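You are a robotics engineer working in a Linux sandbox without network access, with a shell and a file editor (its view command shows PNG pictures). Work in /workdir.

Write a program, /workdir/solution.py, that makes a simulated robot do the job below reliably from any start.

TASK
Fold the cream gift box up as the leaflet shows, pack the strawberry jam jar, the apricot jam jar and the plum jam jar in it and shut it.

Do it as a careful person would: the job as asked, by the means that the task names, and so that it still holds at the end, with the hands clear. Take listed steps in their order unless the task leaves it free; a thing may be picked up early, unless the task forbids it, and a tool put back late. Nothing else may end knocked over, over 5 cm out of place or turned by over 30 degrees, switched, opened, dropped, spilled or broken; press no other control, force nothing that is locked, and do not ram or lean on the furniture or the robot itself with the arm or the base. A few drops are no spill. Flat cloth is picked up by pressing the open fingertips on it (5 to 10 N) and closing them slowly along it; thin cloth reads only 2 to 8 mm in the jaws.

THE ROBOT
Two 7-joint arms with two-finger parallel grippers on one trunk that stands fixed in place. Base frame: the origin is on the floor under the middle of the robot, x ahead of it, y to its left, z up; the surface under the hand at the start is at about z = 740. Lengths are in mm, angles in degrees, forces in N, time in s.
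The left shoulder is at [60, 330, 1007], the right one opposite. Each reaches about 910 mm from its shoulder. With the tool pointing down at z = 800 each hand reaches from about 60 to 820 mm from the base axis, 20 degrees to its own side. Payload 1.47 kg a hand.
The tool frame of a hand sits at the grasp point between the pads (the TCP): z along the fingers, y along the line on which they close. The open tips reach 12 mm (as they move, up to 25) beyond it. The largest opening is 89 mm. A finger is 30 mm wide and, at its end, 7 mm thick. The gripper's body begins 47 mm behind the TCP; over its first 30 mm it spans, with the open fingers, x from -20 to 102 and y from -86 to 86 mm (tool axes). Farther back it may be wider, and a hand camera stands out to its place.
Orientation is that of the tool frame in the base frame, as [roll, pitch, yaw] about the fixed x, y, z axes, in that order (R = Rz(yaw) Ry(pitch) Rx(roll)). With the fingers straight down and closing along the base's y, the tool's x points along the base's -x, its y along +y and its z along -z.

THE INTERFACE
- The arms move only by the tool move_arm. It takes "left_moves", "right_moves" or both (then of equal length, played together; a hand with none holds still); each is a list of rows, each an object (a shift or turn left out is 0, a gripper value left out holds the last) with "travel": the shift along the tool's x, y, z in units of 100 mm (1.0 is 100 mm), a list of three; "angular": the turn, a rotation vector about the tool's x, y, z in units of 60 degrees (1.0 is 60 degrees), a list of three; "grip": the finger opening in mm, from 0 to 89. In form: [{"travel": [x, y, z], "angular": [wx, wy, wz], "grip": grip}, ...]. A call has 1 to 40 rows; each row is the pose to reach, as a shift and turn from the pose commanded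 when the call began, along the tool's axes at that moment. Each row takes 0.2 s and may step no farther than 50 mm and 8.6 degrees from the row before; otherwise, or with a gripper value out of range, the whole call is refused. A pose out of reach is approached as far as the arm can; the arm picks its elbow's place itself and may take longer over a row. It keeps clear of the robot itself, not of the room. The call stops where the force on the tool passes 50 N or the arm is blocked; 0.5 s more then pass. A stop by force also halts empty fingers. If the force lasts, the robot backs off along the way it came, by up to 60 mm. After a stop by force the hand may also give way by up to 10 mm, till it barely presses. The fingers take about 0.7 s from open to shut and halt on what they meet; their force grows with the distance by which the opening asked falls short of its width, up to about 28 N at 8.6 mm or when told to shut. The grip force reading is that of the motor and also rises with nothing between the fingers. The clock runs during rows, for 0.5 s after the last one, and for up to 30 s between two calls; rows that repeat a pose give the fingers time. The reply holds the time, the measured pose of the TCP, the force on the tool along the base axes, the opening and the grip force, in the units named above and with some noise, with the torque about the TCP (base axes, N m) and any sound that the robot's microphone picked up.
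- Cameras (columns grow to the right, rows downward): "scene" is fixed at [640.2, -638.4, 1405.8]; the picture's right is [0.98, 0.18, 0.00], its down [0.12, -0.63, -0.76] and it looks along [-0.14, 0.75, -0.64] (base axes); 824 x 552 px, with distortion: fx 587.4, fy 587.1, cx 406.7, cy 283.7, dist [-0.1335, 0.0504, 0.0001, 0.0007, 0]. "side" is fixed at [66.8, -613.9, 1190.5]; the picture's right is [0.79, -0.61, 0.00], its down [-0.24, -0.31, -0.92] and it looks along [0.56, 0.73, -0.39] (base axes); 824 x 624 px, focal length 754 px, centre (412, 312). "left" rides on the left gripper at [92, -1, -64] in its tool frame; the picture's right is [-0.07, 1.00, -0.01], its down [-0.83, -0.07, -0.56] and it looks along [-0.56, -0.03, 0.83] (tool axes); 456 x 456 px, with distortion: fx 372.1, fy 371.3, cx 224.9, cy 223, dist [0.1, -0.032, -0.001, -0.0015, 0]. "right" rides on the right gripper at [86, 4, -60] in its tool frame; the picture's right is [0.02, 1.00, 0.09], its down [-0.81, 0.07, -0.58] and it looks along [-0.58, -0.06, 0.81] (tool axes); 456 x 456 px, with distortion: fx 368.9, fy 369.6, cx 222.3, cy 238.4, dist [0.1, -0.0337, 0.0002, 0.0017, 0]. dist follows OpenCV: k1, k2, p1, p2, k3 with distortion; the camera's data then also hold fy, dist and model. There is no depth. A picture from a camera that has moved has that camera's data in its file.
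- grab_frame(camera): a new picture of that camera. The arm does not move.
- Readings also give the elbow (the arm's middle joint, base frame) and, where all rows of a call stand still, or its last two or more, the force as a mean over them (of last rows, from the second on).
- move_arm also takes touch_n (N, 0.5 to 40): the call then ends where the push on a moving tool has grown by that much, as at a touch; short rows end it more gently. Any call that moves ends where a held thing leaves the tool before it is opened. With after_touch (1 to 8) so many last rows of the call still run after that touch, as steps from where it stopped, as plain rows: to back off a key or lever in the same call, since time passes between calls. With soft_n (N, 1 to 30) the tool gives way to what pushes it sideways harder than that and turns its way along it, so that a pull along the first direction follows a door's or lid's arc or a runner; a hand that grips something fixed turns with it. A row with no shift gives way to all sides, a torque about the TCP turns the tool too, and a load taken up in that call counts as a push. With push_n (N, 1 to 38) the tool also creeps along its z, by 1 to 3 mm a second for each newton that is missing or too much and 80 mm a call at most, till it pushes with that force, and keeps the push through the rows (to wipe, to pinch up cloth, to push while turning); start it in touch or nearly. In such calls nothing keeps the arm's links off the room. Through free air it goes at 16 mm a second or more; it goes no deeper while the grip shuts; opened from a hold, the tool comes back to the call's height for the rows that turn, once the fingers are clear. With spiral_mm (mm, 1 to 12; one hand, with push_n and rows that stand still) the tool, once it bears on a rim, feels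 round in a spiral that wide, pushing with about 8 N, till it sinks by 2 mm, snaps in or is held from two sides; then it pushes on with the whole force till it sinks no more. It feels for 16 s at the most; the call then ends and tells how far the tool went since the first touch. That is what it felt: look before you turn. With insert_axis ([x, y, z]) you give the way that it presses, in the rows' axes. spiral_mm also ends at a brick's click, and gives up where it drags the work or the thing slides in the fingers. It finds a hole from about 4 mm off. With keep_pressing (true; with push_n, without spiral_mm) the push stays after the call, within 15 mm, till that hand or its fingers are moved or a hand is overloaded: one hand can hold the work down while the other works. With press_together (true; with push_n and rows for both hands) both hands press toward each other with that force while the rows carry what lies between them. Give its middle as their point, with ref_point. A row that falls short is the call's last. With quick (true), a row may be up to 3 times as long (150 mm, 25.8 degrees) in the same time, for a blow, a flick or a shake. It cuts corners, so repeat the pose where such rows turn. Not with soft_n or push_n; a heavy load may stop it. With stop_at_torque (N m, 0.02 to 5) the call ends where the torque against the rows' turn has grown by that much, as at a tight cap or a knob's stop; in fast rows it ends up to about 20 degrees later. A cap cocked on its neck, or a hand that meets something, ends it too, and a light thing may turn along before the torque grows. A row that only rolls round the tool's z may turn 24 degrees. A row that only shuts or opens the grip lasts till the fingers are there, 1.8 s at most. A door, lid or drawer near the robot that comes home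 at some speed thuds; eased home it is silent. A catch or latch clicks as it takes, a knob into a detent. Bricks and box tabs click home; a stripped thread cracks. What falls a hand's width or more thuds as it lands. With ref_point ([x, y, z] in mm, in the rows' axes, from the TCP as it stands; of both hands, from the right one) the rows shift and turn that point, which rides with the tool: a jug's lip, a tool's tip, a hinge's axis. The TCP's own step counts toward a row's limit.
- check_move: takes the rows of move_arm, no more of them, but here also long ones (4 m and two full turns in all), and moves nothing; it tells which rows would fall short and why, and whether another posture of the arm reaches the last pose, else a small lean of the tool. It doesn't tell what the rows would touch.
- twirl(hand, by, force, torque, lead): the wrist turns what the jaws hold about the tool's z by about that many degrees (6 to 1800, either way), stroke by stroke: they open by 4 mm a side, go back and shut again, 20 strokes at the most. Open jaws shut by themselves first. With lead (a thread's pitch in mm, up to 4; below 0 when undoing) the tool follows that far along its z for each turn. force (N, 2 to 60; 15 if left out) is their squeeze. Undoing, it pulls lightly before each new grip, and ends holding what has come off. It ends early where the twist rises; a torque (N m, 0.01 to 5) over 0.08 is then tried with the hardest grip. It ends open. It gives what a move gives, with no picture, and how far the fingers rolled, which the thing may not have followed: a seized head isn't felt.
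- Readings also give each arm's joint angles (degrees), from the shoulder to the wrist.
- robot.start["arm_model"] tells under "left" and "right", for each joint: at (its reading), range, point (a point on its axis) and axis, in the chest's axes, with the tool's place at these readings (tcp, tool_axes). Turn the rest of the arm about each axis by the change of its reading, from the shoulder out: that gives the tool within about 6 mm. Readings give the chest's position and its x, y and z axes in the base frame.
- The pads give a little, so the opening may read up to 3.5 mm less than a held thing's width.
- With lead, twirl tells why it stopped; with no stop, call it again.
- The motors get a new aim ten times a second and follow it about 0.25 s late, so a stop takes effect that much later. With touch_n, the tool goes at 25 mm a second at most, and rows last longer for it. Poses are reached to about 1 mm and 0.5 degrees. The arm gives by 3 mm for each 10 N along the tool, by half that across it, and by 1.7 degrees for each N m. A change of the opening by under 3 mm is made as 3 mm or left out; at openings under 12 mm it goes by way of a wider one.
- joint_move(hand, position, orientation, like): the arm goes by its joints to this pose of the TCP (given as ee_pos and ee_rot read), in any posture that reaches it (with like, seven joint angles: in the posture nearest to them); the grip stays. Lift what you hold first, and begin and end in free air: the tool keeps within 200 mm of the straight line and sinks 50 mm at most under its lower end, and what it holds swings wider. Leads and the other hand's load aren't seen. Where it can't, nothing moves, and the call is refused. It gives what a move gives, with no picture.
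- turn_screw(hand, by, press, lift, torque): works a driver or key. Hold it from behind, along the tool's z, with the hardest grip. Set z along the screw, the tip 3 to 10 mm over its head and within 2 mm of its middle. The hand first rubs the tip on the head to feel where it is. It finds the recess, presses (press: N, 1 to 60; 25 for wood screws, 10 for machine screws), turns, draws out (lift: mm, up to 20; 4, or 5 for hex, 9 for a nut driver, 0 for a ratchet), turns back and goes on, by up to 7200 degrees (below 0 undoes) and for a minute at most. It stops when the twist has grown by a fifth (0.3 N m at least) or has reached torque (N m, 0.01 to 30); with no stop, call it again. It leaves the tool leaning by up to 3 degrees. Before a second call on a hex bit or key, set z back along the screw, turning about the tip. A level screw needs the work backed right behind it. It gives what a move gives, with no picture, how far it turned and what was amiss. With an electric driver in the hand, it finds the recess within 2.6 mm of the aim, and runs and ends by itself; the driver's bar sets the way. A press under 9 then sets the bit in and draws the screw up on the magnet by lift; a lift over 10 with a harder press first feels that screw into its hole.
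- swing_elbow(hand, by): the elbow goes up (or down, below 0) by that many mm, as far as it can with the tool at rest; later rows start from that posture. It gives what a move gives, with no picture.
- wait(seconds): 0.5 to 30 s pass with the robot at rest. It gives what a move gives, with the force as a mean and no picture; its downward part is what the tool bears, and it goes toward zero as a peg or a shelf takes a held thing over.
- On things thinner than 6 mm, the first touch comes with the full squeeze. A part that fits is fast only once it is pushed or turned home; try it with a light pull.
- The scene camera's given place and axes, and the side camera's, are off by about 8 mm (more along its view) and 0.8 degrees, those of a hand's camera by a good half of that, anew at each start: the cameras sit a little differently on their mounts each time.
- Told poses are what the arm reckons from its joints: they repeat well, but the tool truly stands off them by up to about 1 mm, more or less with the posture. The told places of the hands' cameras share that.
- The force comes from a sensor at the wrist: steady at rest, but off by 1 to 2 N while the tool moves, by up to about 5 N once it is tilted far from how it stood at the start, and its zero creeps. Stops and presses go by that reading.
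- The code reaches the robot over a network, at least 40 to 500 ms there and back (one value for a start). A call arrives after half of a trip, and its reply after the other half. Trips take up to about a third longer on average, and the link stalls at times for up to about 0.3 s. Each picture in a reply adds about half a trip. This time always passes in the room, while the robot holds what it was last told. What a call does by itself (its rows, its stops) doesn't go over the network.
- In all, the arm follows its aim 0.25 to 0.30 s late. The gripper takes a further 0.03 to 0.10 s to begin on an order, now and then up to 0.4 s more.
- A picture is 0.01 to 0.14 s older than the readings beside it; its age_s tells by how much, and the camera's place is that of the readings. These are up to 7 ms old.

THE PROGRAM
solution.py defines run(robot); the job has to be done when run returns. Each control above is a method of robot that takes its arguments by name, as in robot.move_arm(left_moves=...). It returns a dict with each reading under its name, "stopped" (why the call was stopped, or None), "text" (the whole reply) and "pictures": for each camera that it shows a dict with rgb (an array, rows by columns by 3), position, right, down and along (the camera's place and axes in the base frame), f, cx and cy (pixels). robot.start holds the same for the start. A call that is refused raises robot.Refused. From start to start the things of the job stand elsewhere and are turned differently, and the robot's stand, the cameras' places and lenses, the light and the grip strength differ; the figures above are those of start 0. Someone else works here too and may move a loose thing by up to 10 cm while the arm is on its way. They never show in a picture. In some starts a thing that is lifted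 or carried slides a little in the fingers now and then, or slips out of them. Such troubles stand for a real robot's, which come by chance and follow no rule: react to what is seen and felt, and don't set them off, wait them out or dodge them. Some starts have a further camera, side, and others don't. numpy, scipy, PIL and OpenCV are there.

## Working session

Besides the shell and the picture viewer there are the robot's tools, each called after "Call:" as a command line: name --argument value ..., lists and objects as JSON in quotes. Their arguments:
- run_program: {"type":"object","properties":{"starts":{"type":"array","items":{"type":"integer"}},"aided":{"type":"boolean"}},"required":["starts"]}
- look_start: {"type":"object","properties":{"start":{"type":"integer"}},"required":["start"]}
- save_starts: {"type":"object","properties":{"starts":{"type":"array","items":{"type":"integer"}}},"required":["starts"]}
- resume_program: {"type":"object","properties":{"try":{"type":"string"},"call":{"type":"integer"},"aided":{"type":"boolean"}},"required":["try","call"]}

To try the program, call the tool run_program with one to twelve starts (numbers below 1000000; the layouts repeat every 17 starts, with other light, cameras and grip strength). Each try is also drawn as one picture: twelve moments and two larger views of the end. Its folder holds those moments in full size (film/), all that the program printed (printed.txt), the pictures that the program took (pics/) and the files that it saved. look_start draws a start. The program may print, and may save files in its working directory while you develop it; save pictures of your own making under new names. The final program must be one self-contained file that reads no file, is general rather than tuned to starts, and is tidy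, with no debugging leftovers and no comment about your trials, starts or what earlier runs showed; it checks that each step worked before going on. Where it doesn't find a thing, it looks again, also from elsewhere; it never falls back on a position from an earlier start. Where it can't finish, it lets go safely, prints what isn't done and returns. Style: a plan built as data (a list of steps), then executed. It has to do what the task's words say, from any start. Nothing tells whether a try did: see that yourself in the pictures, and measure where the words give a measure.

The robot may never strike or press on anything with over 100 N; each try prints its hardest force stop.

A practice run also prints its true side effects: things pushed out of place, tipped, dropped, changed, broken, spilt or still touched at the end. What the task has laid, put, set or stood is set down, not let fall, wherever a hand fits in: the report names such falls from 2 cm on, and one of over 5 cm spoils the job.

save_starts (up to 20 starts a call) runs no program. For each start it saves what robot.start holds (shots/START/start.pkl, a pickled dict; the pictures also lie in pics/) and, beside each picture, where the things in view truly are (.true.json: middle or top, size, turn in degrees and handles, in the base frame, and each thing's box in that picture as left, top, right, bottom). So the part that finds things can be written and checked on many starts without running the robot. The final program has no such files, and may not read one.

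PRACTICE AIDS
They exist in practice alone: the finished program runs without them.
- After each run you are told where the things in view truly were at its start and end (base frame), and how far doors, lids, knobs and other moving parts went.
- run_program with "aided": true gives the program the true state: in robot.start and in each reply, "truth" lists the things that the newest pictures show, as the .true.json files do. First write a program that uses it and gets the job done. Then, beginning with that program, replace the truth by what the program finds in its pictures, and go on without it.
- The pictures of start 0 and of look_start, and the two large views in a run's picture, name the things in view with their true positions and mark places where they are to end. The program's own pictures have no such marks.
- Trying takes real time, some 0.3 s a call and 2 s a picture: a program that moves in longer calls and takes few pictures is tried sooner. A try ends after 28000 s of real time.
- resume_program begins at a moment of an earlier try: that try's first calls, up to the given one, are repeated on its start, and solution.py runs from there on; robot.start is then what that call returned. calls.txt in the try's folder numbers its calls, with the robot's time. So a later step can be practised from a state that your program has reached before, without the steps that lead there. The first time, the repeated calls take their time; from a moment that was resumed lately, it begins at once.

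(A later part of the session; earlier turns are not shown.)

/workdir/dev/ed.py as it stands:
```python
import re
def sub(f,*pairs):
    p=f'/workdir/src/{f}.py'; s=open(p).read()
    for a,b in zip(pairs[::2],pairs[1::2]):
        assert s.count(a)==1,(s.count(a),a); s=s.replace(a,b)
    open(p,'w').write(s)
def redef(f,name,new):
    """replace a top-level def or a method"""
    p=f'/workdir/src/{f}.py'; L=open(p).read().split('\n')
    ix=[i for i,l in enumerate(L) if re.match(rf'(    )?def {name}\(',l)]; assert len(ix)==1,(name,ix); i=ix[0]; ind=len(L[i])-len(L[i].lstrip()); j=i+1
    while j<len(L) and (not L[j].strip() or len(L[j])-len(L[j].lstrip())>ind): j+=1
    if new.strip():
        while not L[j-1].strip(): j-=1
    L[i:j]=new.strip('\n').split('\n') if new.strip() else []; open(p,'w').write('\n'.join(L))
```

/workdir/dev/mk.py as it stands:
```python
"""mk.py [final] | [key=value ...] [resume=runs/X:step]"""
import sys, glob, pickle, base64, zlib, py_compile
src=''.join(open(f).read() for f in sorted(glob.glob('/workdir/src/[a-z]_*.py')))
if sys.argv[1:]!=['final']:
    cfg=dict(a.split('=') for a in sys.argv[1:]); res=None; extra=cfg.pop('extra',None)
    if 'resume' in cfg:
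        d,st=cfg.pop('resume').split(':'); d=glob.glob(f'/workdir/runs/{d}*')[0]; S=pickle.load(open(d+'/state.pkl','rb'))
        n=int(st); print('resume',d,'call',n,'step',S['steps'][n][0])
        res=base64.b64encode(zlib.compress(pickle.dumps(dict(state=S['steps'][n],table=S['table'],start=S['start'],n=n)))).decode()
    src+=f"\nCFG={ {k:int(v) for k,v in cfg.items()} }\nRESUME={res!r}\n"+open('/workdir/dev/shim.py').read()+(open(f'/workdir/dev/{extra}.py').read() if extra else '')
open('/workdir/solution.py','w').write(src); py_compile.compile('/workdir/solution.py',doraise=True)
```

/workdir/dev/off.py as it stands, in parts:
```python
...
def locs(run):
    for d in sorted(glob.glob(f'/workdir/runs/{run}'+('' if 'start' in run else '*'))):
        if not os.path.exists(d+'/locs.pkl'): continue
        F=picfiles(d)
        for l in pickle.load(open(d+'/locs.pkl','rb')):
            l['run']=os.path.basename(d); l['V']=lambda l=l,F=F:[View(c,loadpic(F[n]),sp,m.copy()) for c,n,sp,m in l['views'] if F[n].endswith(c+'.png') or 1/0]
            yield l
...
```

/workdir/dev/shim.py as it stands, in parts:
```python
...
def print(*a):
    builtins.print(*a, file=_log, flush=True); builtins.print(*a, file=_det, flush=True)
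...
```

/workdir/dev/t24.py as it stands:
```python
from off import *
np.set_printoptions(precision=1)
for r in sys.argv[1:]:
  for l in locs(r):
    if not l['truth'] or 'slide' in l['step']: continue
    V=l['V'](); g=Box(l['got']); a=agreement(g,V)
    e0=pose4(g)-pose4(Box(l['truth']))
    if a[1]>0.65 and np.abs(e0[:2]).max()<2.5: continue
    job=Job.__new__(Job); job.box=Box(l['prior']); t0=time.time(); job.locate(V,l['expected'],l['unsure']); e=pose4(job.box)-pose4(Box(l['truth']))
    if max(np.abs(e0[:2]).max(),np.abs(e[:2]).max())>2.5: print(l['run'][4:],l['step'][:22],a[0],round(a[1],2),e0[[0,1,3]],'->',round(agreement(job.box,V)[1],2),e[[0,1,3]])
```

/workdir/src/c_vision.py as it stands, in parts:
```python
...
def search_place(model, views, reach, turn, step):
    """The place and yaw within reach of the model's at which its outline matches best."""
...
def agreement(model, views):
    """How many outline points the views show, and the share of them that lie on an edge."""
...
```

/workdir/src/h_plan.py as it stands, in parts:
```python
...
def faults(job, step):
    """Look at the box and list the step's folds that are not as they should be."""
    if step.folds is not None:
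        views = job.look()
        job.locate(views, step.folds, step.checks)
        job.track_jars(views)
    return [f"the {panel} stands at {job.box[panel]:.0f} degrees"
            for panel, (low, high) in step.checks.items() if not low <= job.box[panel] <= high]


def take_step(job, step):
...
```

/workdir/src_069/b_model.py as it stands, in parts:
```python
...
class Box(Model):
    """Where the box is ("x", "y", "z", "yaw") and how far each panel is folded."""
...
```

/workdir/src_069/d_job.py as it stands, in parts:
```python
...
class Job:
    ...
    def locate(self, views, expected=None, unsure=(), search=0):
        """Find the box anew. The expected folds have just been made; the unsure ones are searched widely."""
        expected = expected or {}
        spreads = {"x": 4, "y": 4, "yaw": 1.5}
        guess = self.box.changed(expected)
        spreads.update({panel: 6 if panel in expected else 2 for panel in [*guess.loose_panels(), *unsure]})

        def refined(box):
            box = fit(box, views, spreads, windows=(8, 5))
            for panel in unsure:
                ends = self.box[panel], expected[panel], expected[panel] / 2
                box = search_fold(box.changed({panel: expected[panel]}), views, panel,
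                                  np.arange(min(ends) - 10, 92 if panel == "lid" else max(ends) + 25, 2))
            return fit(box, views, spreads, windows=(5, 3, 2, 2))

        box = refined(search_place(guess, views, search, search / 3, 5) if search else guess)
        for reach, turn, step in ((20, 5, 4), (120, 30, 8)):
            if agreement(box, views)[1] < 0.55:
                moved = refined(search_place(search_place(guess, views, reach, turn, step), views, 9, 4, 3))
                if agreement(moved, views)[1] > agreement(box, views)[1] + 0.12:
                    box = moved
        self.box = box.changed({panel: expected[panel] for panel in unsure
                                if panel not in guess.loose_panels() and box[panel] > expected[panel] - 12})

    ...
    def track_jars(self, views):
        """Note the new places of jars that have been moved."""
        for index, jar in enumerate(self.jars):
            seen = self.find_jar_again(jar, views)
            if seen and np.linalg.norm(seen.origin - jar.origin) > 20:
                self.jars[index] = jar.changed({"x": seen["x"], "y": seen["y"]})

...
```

```bash
cd /workdir/dev && cat off.py | head -40; cat > t25.py <<'EOF'
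from off import *
np.set_printoptions(precision=1)
for r in sys.argv[1:]:
  for l in locs(r):
    if not l['truth'] or not ('shut' in l['step'] or 'away' in l['step']): continue
    V=l['V'](); t=Box({**l['got'],**l['truth']})
    print(l['run'][-12:],l['step'][:10],'lid',round(t['lid']),'true',[(v.camera[:2],agreement(t,[v])[0],round(agreement(t,[v])[1],2)) for v in V],round(agreement(t,V)[1],2))
EOF
python3 t25.py 078 077 075 069 063 | sed 's/np.float64//g' | cut -c1-170
```

```text
"""offline helpers"""
import glob, json, pickle, time, sys, os
src=''.join(open(f).read() for f in sorted(glob.glob('/workdir/src/[a-z]_*.py')))
exec(compile(src,'all','exec'))
np.set_printoptions(precision=2,suppress=True,linewidth=200)
def loadpic(f):
    d=json.load(open(f[:-4]+'.json')); d['rgb']=cv2.imread(f)[:,:,::-1].copy(); return d
class FakeRobot:
    def __init__(s,start): s.start=start
def startof(i): return pickle.load(open(f'/workdir/shots/{i}/start.pkl','rb'))
def truthof(i):
    T={}
    for f in glob.glob(f'/workdir/shots/{i}/pics/*.true.json'):
        d=json.load(open(f)); d=d['things'] if isinstance(d,dict) else d
        for t in d: T[t['name']]=t
    return T
def truebox(T):
    t=T['cream gift box']; ys=[]
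    for k,o in (('front wall',180),('back wall',0),('right outer wall',90),('left outer wall',-90),('lid',0)):
        if 'cream gift box '+k in T:
            a=T['cream gift box '+k]['axis']; ys.append(t['yaw']+wrap(azimuth_of(a)+o-t['yaw']))
    s=dict(x=t['centre'][0],y=t['centre'][1],z=(sum(t['foot_top_z'])+t['centre'][2])/3-1.5,yaw=np.mean(ys+[t['yaw']]))
    s.update({k[15:]:v['now'] for k,v in T.items() if 'now' in v and k.startswith('cream')}); return Box(s)
def survey46(i):
    st=startof(i); rig=Rig(FakeRobot(st),st); mounts={c:np.zeros(6) for c in ('left','right','scene','side')}; V=[]
    poses=((340,200,180),(470,190,90),(480,190,0),(330,330,-90)); k=0
    for f in sorted(glob.glob(f'/workdir/runs/046_start{i}/pics/*.png')):
        c=f[:-4].split('_')[-1]
        if '000_' in f: rig.reply=st
        else:
            x,y,az=poses[min(3,k//2)]; k+=1; r=dict(st)
            for h in HANDS:
                p,R=vec(x,-SIGN[h]*y,1060),down(az*SIGN[h]); r[h+'_ee_pos']=p; r[h+'_ee_rot']=Rotation.from_matrix(R).as_euler('xyz',degrees=True); r[h+'_joint angles']=rig.arms[h].inverse(p,R)
            rig.reply=r
        V.append(View(c,loadpic(f),robot_spheres(rig,c),mounts[c]))
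    return V,mounts
def overlay(box,view,sc=1,window=3):
    im=cv2.resize(view.rgb[:,:,::-1].astype(np.uint8),None,fx=sc,fy=sc,interpolation=cv2.INTER_CUBIC); o=visible_outline(box,view)
    if len(o.index):
        off,cl=match_edges(view,o,window)
078_start10 shut the l lid 91 true [('sc', 0, (0.0)), ('ri', 24, (0.62)), ('le', 29, (0.06)), ('si', 63, (0.44))] 0.38
078_start10 take the h lid 91 true [('sc', 0, (0.0)), ('ri', 24, (0.64)), ('le', 26, (0.99)), ('si', 63, (0.44))] 0.61
077_start11 shut the l lid 91 true [('sc', 78, (0.8)), ('ri', 24, (0.58)), ('le', 30, (0.17)), ('si', 45, (0.84))] 0.67
077_start11 take the h lid 91 true [('sc', 92, (0.76)), ('ri', 24, (0.58)), ('le', 54, (0.64)), ('si', 45, (0.85))] 0.73
075_start12 shut the l lid 91 true [('sc', 35, (0.85)), ('ri', 24, (0.7)), ('le', 30, (0.13)), ('si', 74, (0.52))] 0.55
075_start12 take the h lid 91 true [('sc', 35, (0.85)), ('ri', 24, (0.71)), ('le', 48, (0.81)), ('si', 87, (0.58))] 0.7
069_start0 shut the l lid 90 true [('sc', 81, (0.93)), ('ri', 24, (0.12)), ('le', 28, (0.37)), ('si', 89, (0.52))] 0.61
069_start0 take the h lid 90 true [('sc', 92, (0.89)), ('ri', 24, (0.12)), ('le', 58, (0.64)), ('si', 89, (0.53))] 0.64
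069_start10 shut the l lid 38 true [('sc', 121, (0.7)), ('ri', 27, (0.11)), ('le', 14, (0.93)), ('si', 189, (0.91))] 0.78
069_start10 shut the l lid 38 true [('sc', 131, (0.74)), ('ri', 203, (0.78)), ('le', 14, (0.93)), ('si', 193, (0.91))] 0.82
069_start10 shut the l lid 38 true [('sc', 132, (0.76)), ('ri', 202, (0.87)), ('le', 14, (0.93)), ('si', 193, (0.92))] 0.86
069_start10 shut the l lid 51 true [('sc', 104, (0.97)), ('ri', 38, (1.0)), ('le', 14, (0.0)), ('si', 192, (0.87))] 0.88
069_start10 shut the l lid 51 true [('sc', 120, (0.97)), ('ri', 154, (0.94)), ('le', 14, (0.0)), ('si', 192, (0.88))] 0.89
069_start10 shut the l lid 51 true [('sc', 120, (0.97)), ('ri', 154, (0.95)), ('le', 14, (0.0)), ('si', 192, (0.86))] 0.89
069_start10 shut the l lid 51 true [('sc', 108, (0.86)), ('ri', 41, (0.22)), ('le', 14, (0.03)), ('si', 197, (0.9))] 0.78
069_start10 shut the l lid 51 true [('sc', 119, (0.93)), ('ri', 154, (0.87)), ('le', 14, (0.03)), ('si', 197, (0.89))] 0.87
069_start10 shut the l lid 51 true [('sc', 119, (0.95)), ('ri', 155, (0.87)), ('le', 14, (0.02)), ('si', 197, (0.89))] 0.87
069_start10 shut the l lid 52 true [('sc', 103, (0.95)), ('ri', 41, (0.39)), ('le', 14, (0.02)), ('si', 199, (0.9))] 0.82
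069_start10 shut the l lid 52 true [('sc', 119, (0.96)), ('ri', 152, (0.97)), ('le', 14, (0.01)), ('si', 198, (0.88))] 0.9
069_start11 shut the l lid 46 true [('sc', 99, (0.81)), ('ri', 42, (0.53)), ('le', 14, (0.07)), ('si', 112, (0.93))] 0.78
069_start11 shut the l lid 46 true [('sc', 114, (0.88)), ('ri', 84, (0.86)), ('le', 14, (0.07)), ('si', 121, (0.92))] 0.85
069_start11 shut the l lid 46 true [('sc', 116, (0.88)), ('ri', 84, (0.83)), ('le', 14, (0.07)), ('si', 121, (0.92))] 0.85
069_start11 shut the l lid 51 true [('sc', 92, (0.89)), ('ri', 37, (0.22)), ('le', 14, (0.0)), ('si', 105, (0.89))] 0.74
069_start11 shut the l lid 51 true [('sc', 103, (0.9)), ('ri', 74, (0.87)), ('le', 14, (0.14)), ('si', 113, (0.9))] 0.86
069_start11 shut the l lid 51 true [('sc', 103, (0.9)), ('ri', 74, (0.86)), ('le', 14, (0.07)), ('si', 113, (0.87))] 0.84
069_start11 shut the l lid 52 true [('sc', 83, (0.86)), ('ri', 41, (0.37)), ('le', 14, (0.07)), ('si', 110, (0.93))] 0.77
069_start11 shut the l lid 52 true [('sc', 103, (0.88)), ('ri', 71, (0.86)), ('le', 14, (0.07)), ('si', 114, (0.91))] 0.85
069_start11 shut the l lid 52 true [('sc', 103, (0.87)), ('ri', 72, (0.79)), ('le', 14, (0.07)), ('si', 114, (0.88))] 0.82
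069_start11 shut the l lid 52 true [('sc', 83, (0.9)), ('ri', 41, (0.27)), ('le', 14, (0.21)), ('si', 112, (0.91))] 0.76
069_start11 shut the l lid 52 true [('sc', 103, (0.9)), ('ri', 66, (0.86)), ('le', 14, (0.29)), ('si', 115, (0.9))] 0.86
069_start12 shut the l lid 24 true [('sc', 204, (0.58)), ('ri', 117, (0.62)), ('le', 35, (0.74)), ('si', 131, (0.83))] 0.67
069_start12 take the h lid 24 true [('sc', 209, (0.51)), ('ri', 119, (0.62)), ('le', 79, (0.49)), ('si', 135, (0.47))] 0.52
069_start12 take the h lid 24 true [('sc', 209, (0.49)), ('ri', 119, (0.62)), ('le', 145, (0.44)), ('si', 135, (0.48))] 0.5
069_start16 shut the l lid 90 true [('sc', 70, (0.88)), ('ri', 24, (0.17)), ('le', 31, (0.71)), ('si', 45, (0.67))] 0.69
069_start16 take the h lid 90 true [('sc', 71, (0.8)), ('ri', 24, (0.17)), ('le', 29, (0.77)), ('si', 45, (0.8))] 0.71
069_start5 shut the l lid 91 true [('sc', 36, (0.89)), ('ri', 24, (0.71)), ('le', 26, (0.52)), ('si', 45, (0.9))] 0.79
069_start5 shut the l lid 91 true [('sc', 0, (0.0)), ('ri', 32, (0.6)), ('le', 26, (0.53)), ('si', 49, (0.87))] 0.71
069_start5 take the h lid 91 true [('sc', 0, (0.0)), ('ri', 32, (0.65)), ('le', 40, (0.78)), ('si', 49, (0.84))] 0.77
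069_start9 shut the l lid 54 true [('sc', 51, (0.81)), ('ri', 34, (0.03)), ('le', 34, (0.83)), ('si', 134, (0.81))] 0.71
069_start9 take the h lid 54 true [('sc', 53, (0.74)), ('ri', 25, (0.04)), ('le', 75, (0.4)), ('si', 135, (0.74))] 0.59
063_start1 shut the l lid 89 true [('sc', 47, (0.73)), ('ri', 24, (0.0)), ('le', 15, (0.0)), ('si', 88, (0.3))] 0.35
063_start1 take the h lid 89 true [('sc', 47, (0.66)), ('ri', 24, (0.0)), ('le', 48, (0.98)), ('si', 88, (0.31))] 0.51
063_start13 shut the l lid 91 true [('sc', 75, (0.99)), ('ri', 23, (0.91)), ('le', 32, (0.26)), ('si', 45, (0.91))] 0.83
063_start13 take the h lid 91 true [('sc', 91, (0.92)), ('ri', 23, (0.91)), ('le', 70, (0.62)), ('si', 45, (0.9))] 0.82
063_start3 shut the l lid 89 true [('sc', 69, (0.99)), ('ri', 37, (0.64)), ('le', 28, (0.01)), ('si', 90, (0.84))] 0.75
063_start3 take the h lid 89 true [('sc', 86, (0.86)), ('ri', 37, (0.64)), ('le', 52, (0.93)), ('si', 90, (0.86))] 0.84
063_start5 shut the l lid 49 true [('sc', 58, (0.95)), ('ri', 40, (0.98)), ('le', 14, (0.14)), ('si', 113, (0.91))] 0.88
063_start5 shut the l lid 49 true [('sc', 5, (0.78)), ('ri', 77, (0.57)), ('le', 14, (0.14)), ('si', 144, (0.88))] 0.73
063_start5 shut the l lid 49 true [('sc', 5, (0.78)), ('ri', 77, (0.57)), ('le', 14, (0.14)), ('si', 144, (0.89))] 0.74
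063_start5 shut the l lid 52 true [('sc', 56, (0.94)), ('ri', 43, (0.86)), ('le', 14, (0.14)), ('si', 132, (0.9))] 0.86
063_start5 shut the l lid 52 true [('sc', 5, (0.8)), ('ri', 70, (0.58)), ('le', 14, (0.14)), ('si', 135, (0.86))] 0.73
063_start5 shut the l lid 52 true [('sc', 4, (0.75)), ('ri', 70, (0.6)), ('le', 14, (0.14)), ('si', 135, (0.87))] 0.74
063_start5 shut the l lid 53 true [('sc', 56, (0.92)), ('ri', 44, (0.8)), ('le', 14, (0.14)), ('si', 132, (0.88))] 0.83
063_start5 shut the l lid 53 true [('sc', 5, (0.34)), ('ri', 69, (0.72)), ('le', 14, (0.14)), ('si', 134, (0.87))] 0.77
063_start6 shut the l lid 90 true [('sc', 32, (0.91)), ('ri', 24, (0.61)), ('le', 33, (0.55)), ('si', 45, (0.94))] 0.78
063_start6 take the h lid 90 true [('sc', 33, (0.88)), ('ri', 24, (0.6)), ('le', 49, (0.47)), ('si', 45, (0.95))] 0.72
063_start7 shut the l lid 51 true [('sc', 53, (0.94)), ('ri', 40, (0.7)), ('le', 14, (0.86)), ('si', 141, (0.76))] 0.8
063_start7 shut the l lid 51 true [('sc', 35, (0.86)), ('ri', 75, (0.79)), ('le', 14, (0.86)), ('si', 143, (0.72))] 0.77
063_start7 shut the l lid 51 true [('sc', 35, (0.86)), ('ri', 75, (0.82)), ('le', 14, (0.86)), ('si', 143, (0.71))] 0.77
063_start7 shut the l lid 53 true [('sc', 51, (0.92)), ('ri', 45, (0.84)), ('le', 14, (0.71)), ('si', 140, (0.77))] 0.81
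063_start7 shut the l lid 53 true [('sc', 36, (0.83)), ('ri', 71, (0.8)), ('le', 14, (0.79)), ('si', 140, (0.74))] 0.77
063_start7 shut the l lid 53 true [('sc', 36, (0.81)), ('ri', 72, (0.78)), ('le', 14, (0.79)), ('si', 140, (0.75))] 0.77
063_start7 shut the l lid 53 true [('sc', 52, (0.94)), ('ri', 44, (0.93)), ('le', 14, (0.5)), ('si', 140, (0.74))] 0.8
063_start7 take the h lid 53 true [('sc', 52, (0.94)), ('ri', 44, (0.91)), ('le', 48, (0.85)), ('si', 140, (0.74))] 0.82
063_start8 shut the l lid 89 true [('sc', 33, (0.94)), ('ri', 25, (0.56)), ('le', 15, (0.0)), ('si', 88, (0.55))] 0.58
063_start8 take the h lid 89 true [('sc', 36, (0.94)), ('ri', 24, (0.58)), ('le', 33, (0.99)), ('si', 88, (0.56))] 0.72
```

```bash
cd /workdir && python3 - <<'EOF'
import sys; sys.path.insert(0,'/workdir/dev')
from ed import *
sub('d_job','''        for reach, turn, step in ((20, 5, 4), (120, 30, 8)):
            if agreement(box, views)[1] < 0.55:
                moved = refined(search_place(search_place(guess, views, reach, turn, step), views, 9, 4, 3))
                if agreement(moved, views)[1] > agreement(box, views)[1] + 0.12:
                    box = moved
''','''        for shape, reach, turn, step in ((guess, 20, 5, 4), (guess, 120, 30, 8), (self.box, 120, 30, 8)):
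            count, share = agreement(box, views)
            if share < 0.55:
                moved = refined(search_place(search_place(shape, views, reach, turn, step), views, 9, 4, 3))
                if agreement(moved, views)[1] > share + max(0.12, 45 / (count + 1)):
                    box = moved
''')
EOF
grep -h "SETBACK" runs/06[2-9]_*/log.txt | cut -c1-90 | sed -E 's/[0-9]+/N/g' | sort | uniq -c | sort -rn; grep -B2 "SETBACK the jar slipped" runs/0[56]*/detail.txt | grep -E "\[[0-9]+\]" | sed -E 's/\| [lr] \[[^]]*\] F\[[^]]*\] g[0-9.]+ //' | cut -c1-120; cd dev; python3 t24.py 078 069 2>&1 | tail -12
```

```text
     13    SETBACK the lid stands at N degrees
      4    SETBACK the right lid wing stands at N degrees
      4    SETBACK the right back ear stands at N degrees
      4    SETBACK the blank does not follow the hand
      3    SETBACK the tabs did not click home
      3    SETBACK the right hand did not get to its place
      3    SETBACK the jar slipped out of the fingers
      3    SETBACK the inner wall jammed
      3    SETBACK stopped in row N (left hand): the force on the tool passed its limit at N N (t
      3    SETBACK only N jars were found
      2    SETBACK the right outer wall stands at N degrees
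      2    SETBACK the left lid wing stands at N degrees
      2    SETBACK the inner wall did not come down
      2    SETBACK stopped in row N (left hand): the arm was blocked; the commanded pose is now th
      2    SETBACK stopped in row N (left hand): the arm was blocked (forearm on something outside
      1    SETBACK the right front ear stands at N degrees
      1    SETBACK stopped in row N (right hand): the force on the tool passed its limit at N N (
      1    SETBACK stopped in row N (left hand): the arm was blocked (forearm on something outsid
runs/062_start7/detail.txt- [34] 57 |*l [ 53.9 -294.7 41.2] F[ 0. -0.4 -0.1] g0.0 @569,92,742/-161.9/0
runs/063_start1/detail.txt- [66] 99 |*l [ 84.9 -228.2 39.5] F[-2.3 -1. 3.3] g34.8 @474,-67,735/-167.2/0
runs/063_start1/detail.txt- [67] 101 |*l [ 261.8 -265.6 40.7] F[-2.6 0.3 3.6] g0.0 @474,-67,735/-167.2/0
runs/069_start9/detail.txt- [554] 904 |*l [210.8 -2.4 43.3] F[ 0.4 0.2 -0.1] g0.0 bw=89 fw=89 liw=88 low=90 lwt=91 row=9
start10 shut the lid 121 0.61 [114.6  20.1  -0.4] -> 0.4 [-2.2  1.5  1.3]
start10 take the hands away 162 0.56 [115.   21.   -0.4] -> 0.56 [115.   21.   -0.4]
start12 bend the tuck flap 650 0.29 [-67.5  -0.7  -1.9] -> 0.29 [-67.5  -0.7  -1.9]
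start12 back the box 526 0.27 [-53.3  60.2  -1.6] -> 0.27 [-53.3  60.2  -1.6]
start12 shut the lid 150 0.31 [-51.8  69.6  -2.9] -> 0.31 [-51.8  69.6  -2.9]
start12 take the hands away 214 0.3 [-55.   74.7  -2.1] -> 0.3 [-55.   74.7  -2.1]
start12 take the hands away 278 0.33 [-55.9  72.   -1.4] -> 0.33 [-55.9  72.   -1.4]
start5 shut the lid 198 0.74 [ 1.1  2.7 -1.1] -> 0.74 [ 1.1  2.7 -1.1]
start9 bend the tuck flap 765 0.29 [-69.6  -0.6  -1.4] -> 0.29 [-69.6  -0.6  -1.4]
```

```bash
cd /workdir && python3 - <<'EOF'
import sys; sys.path.insert(0,'/workdir/dev')
from ed import *
sub('h_plan','''        job.track_jars(views)
    return [f''','''        job.track_jars(views)
        count, share = agreement(job.box, views)
        if count > 300 and share < 0.35:
            return ["the box does not look as it should"]
    return [f''')
EOF
python3 dev/mk.py
```

```text
(no output)
```

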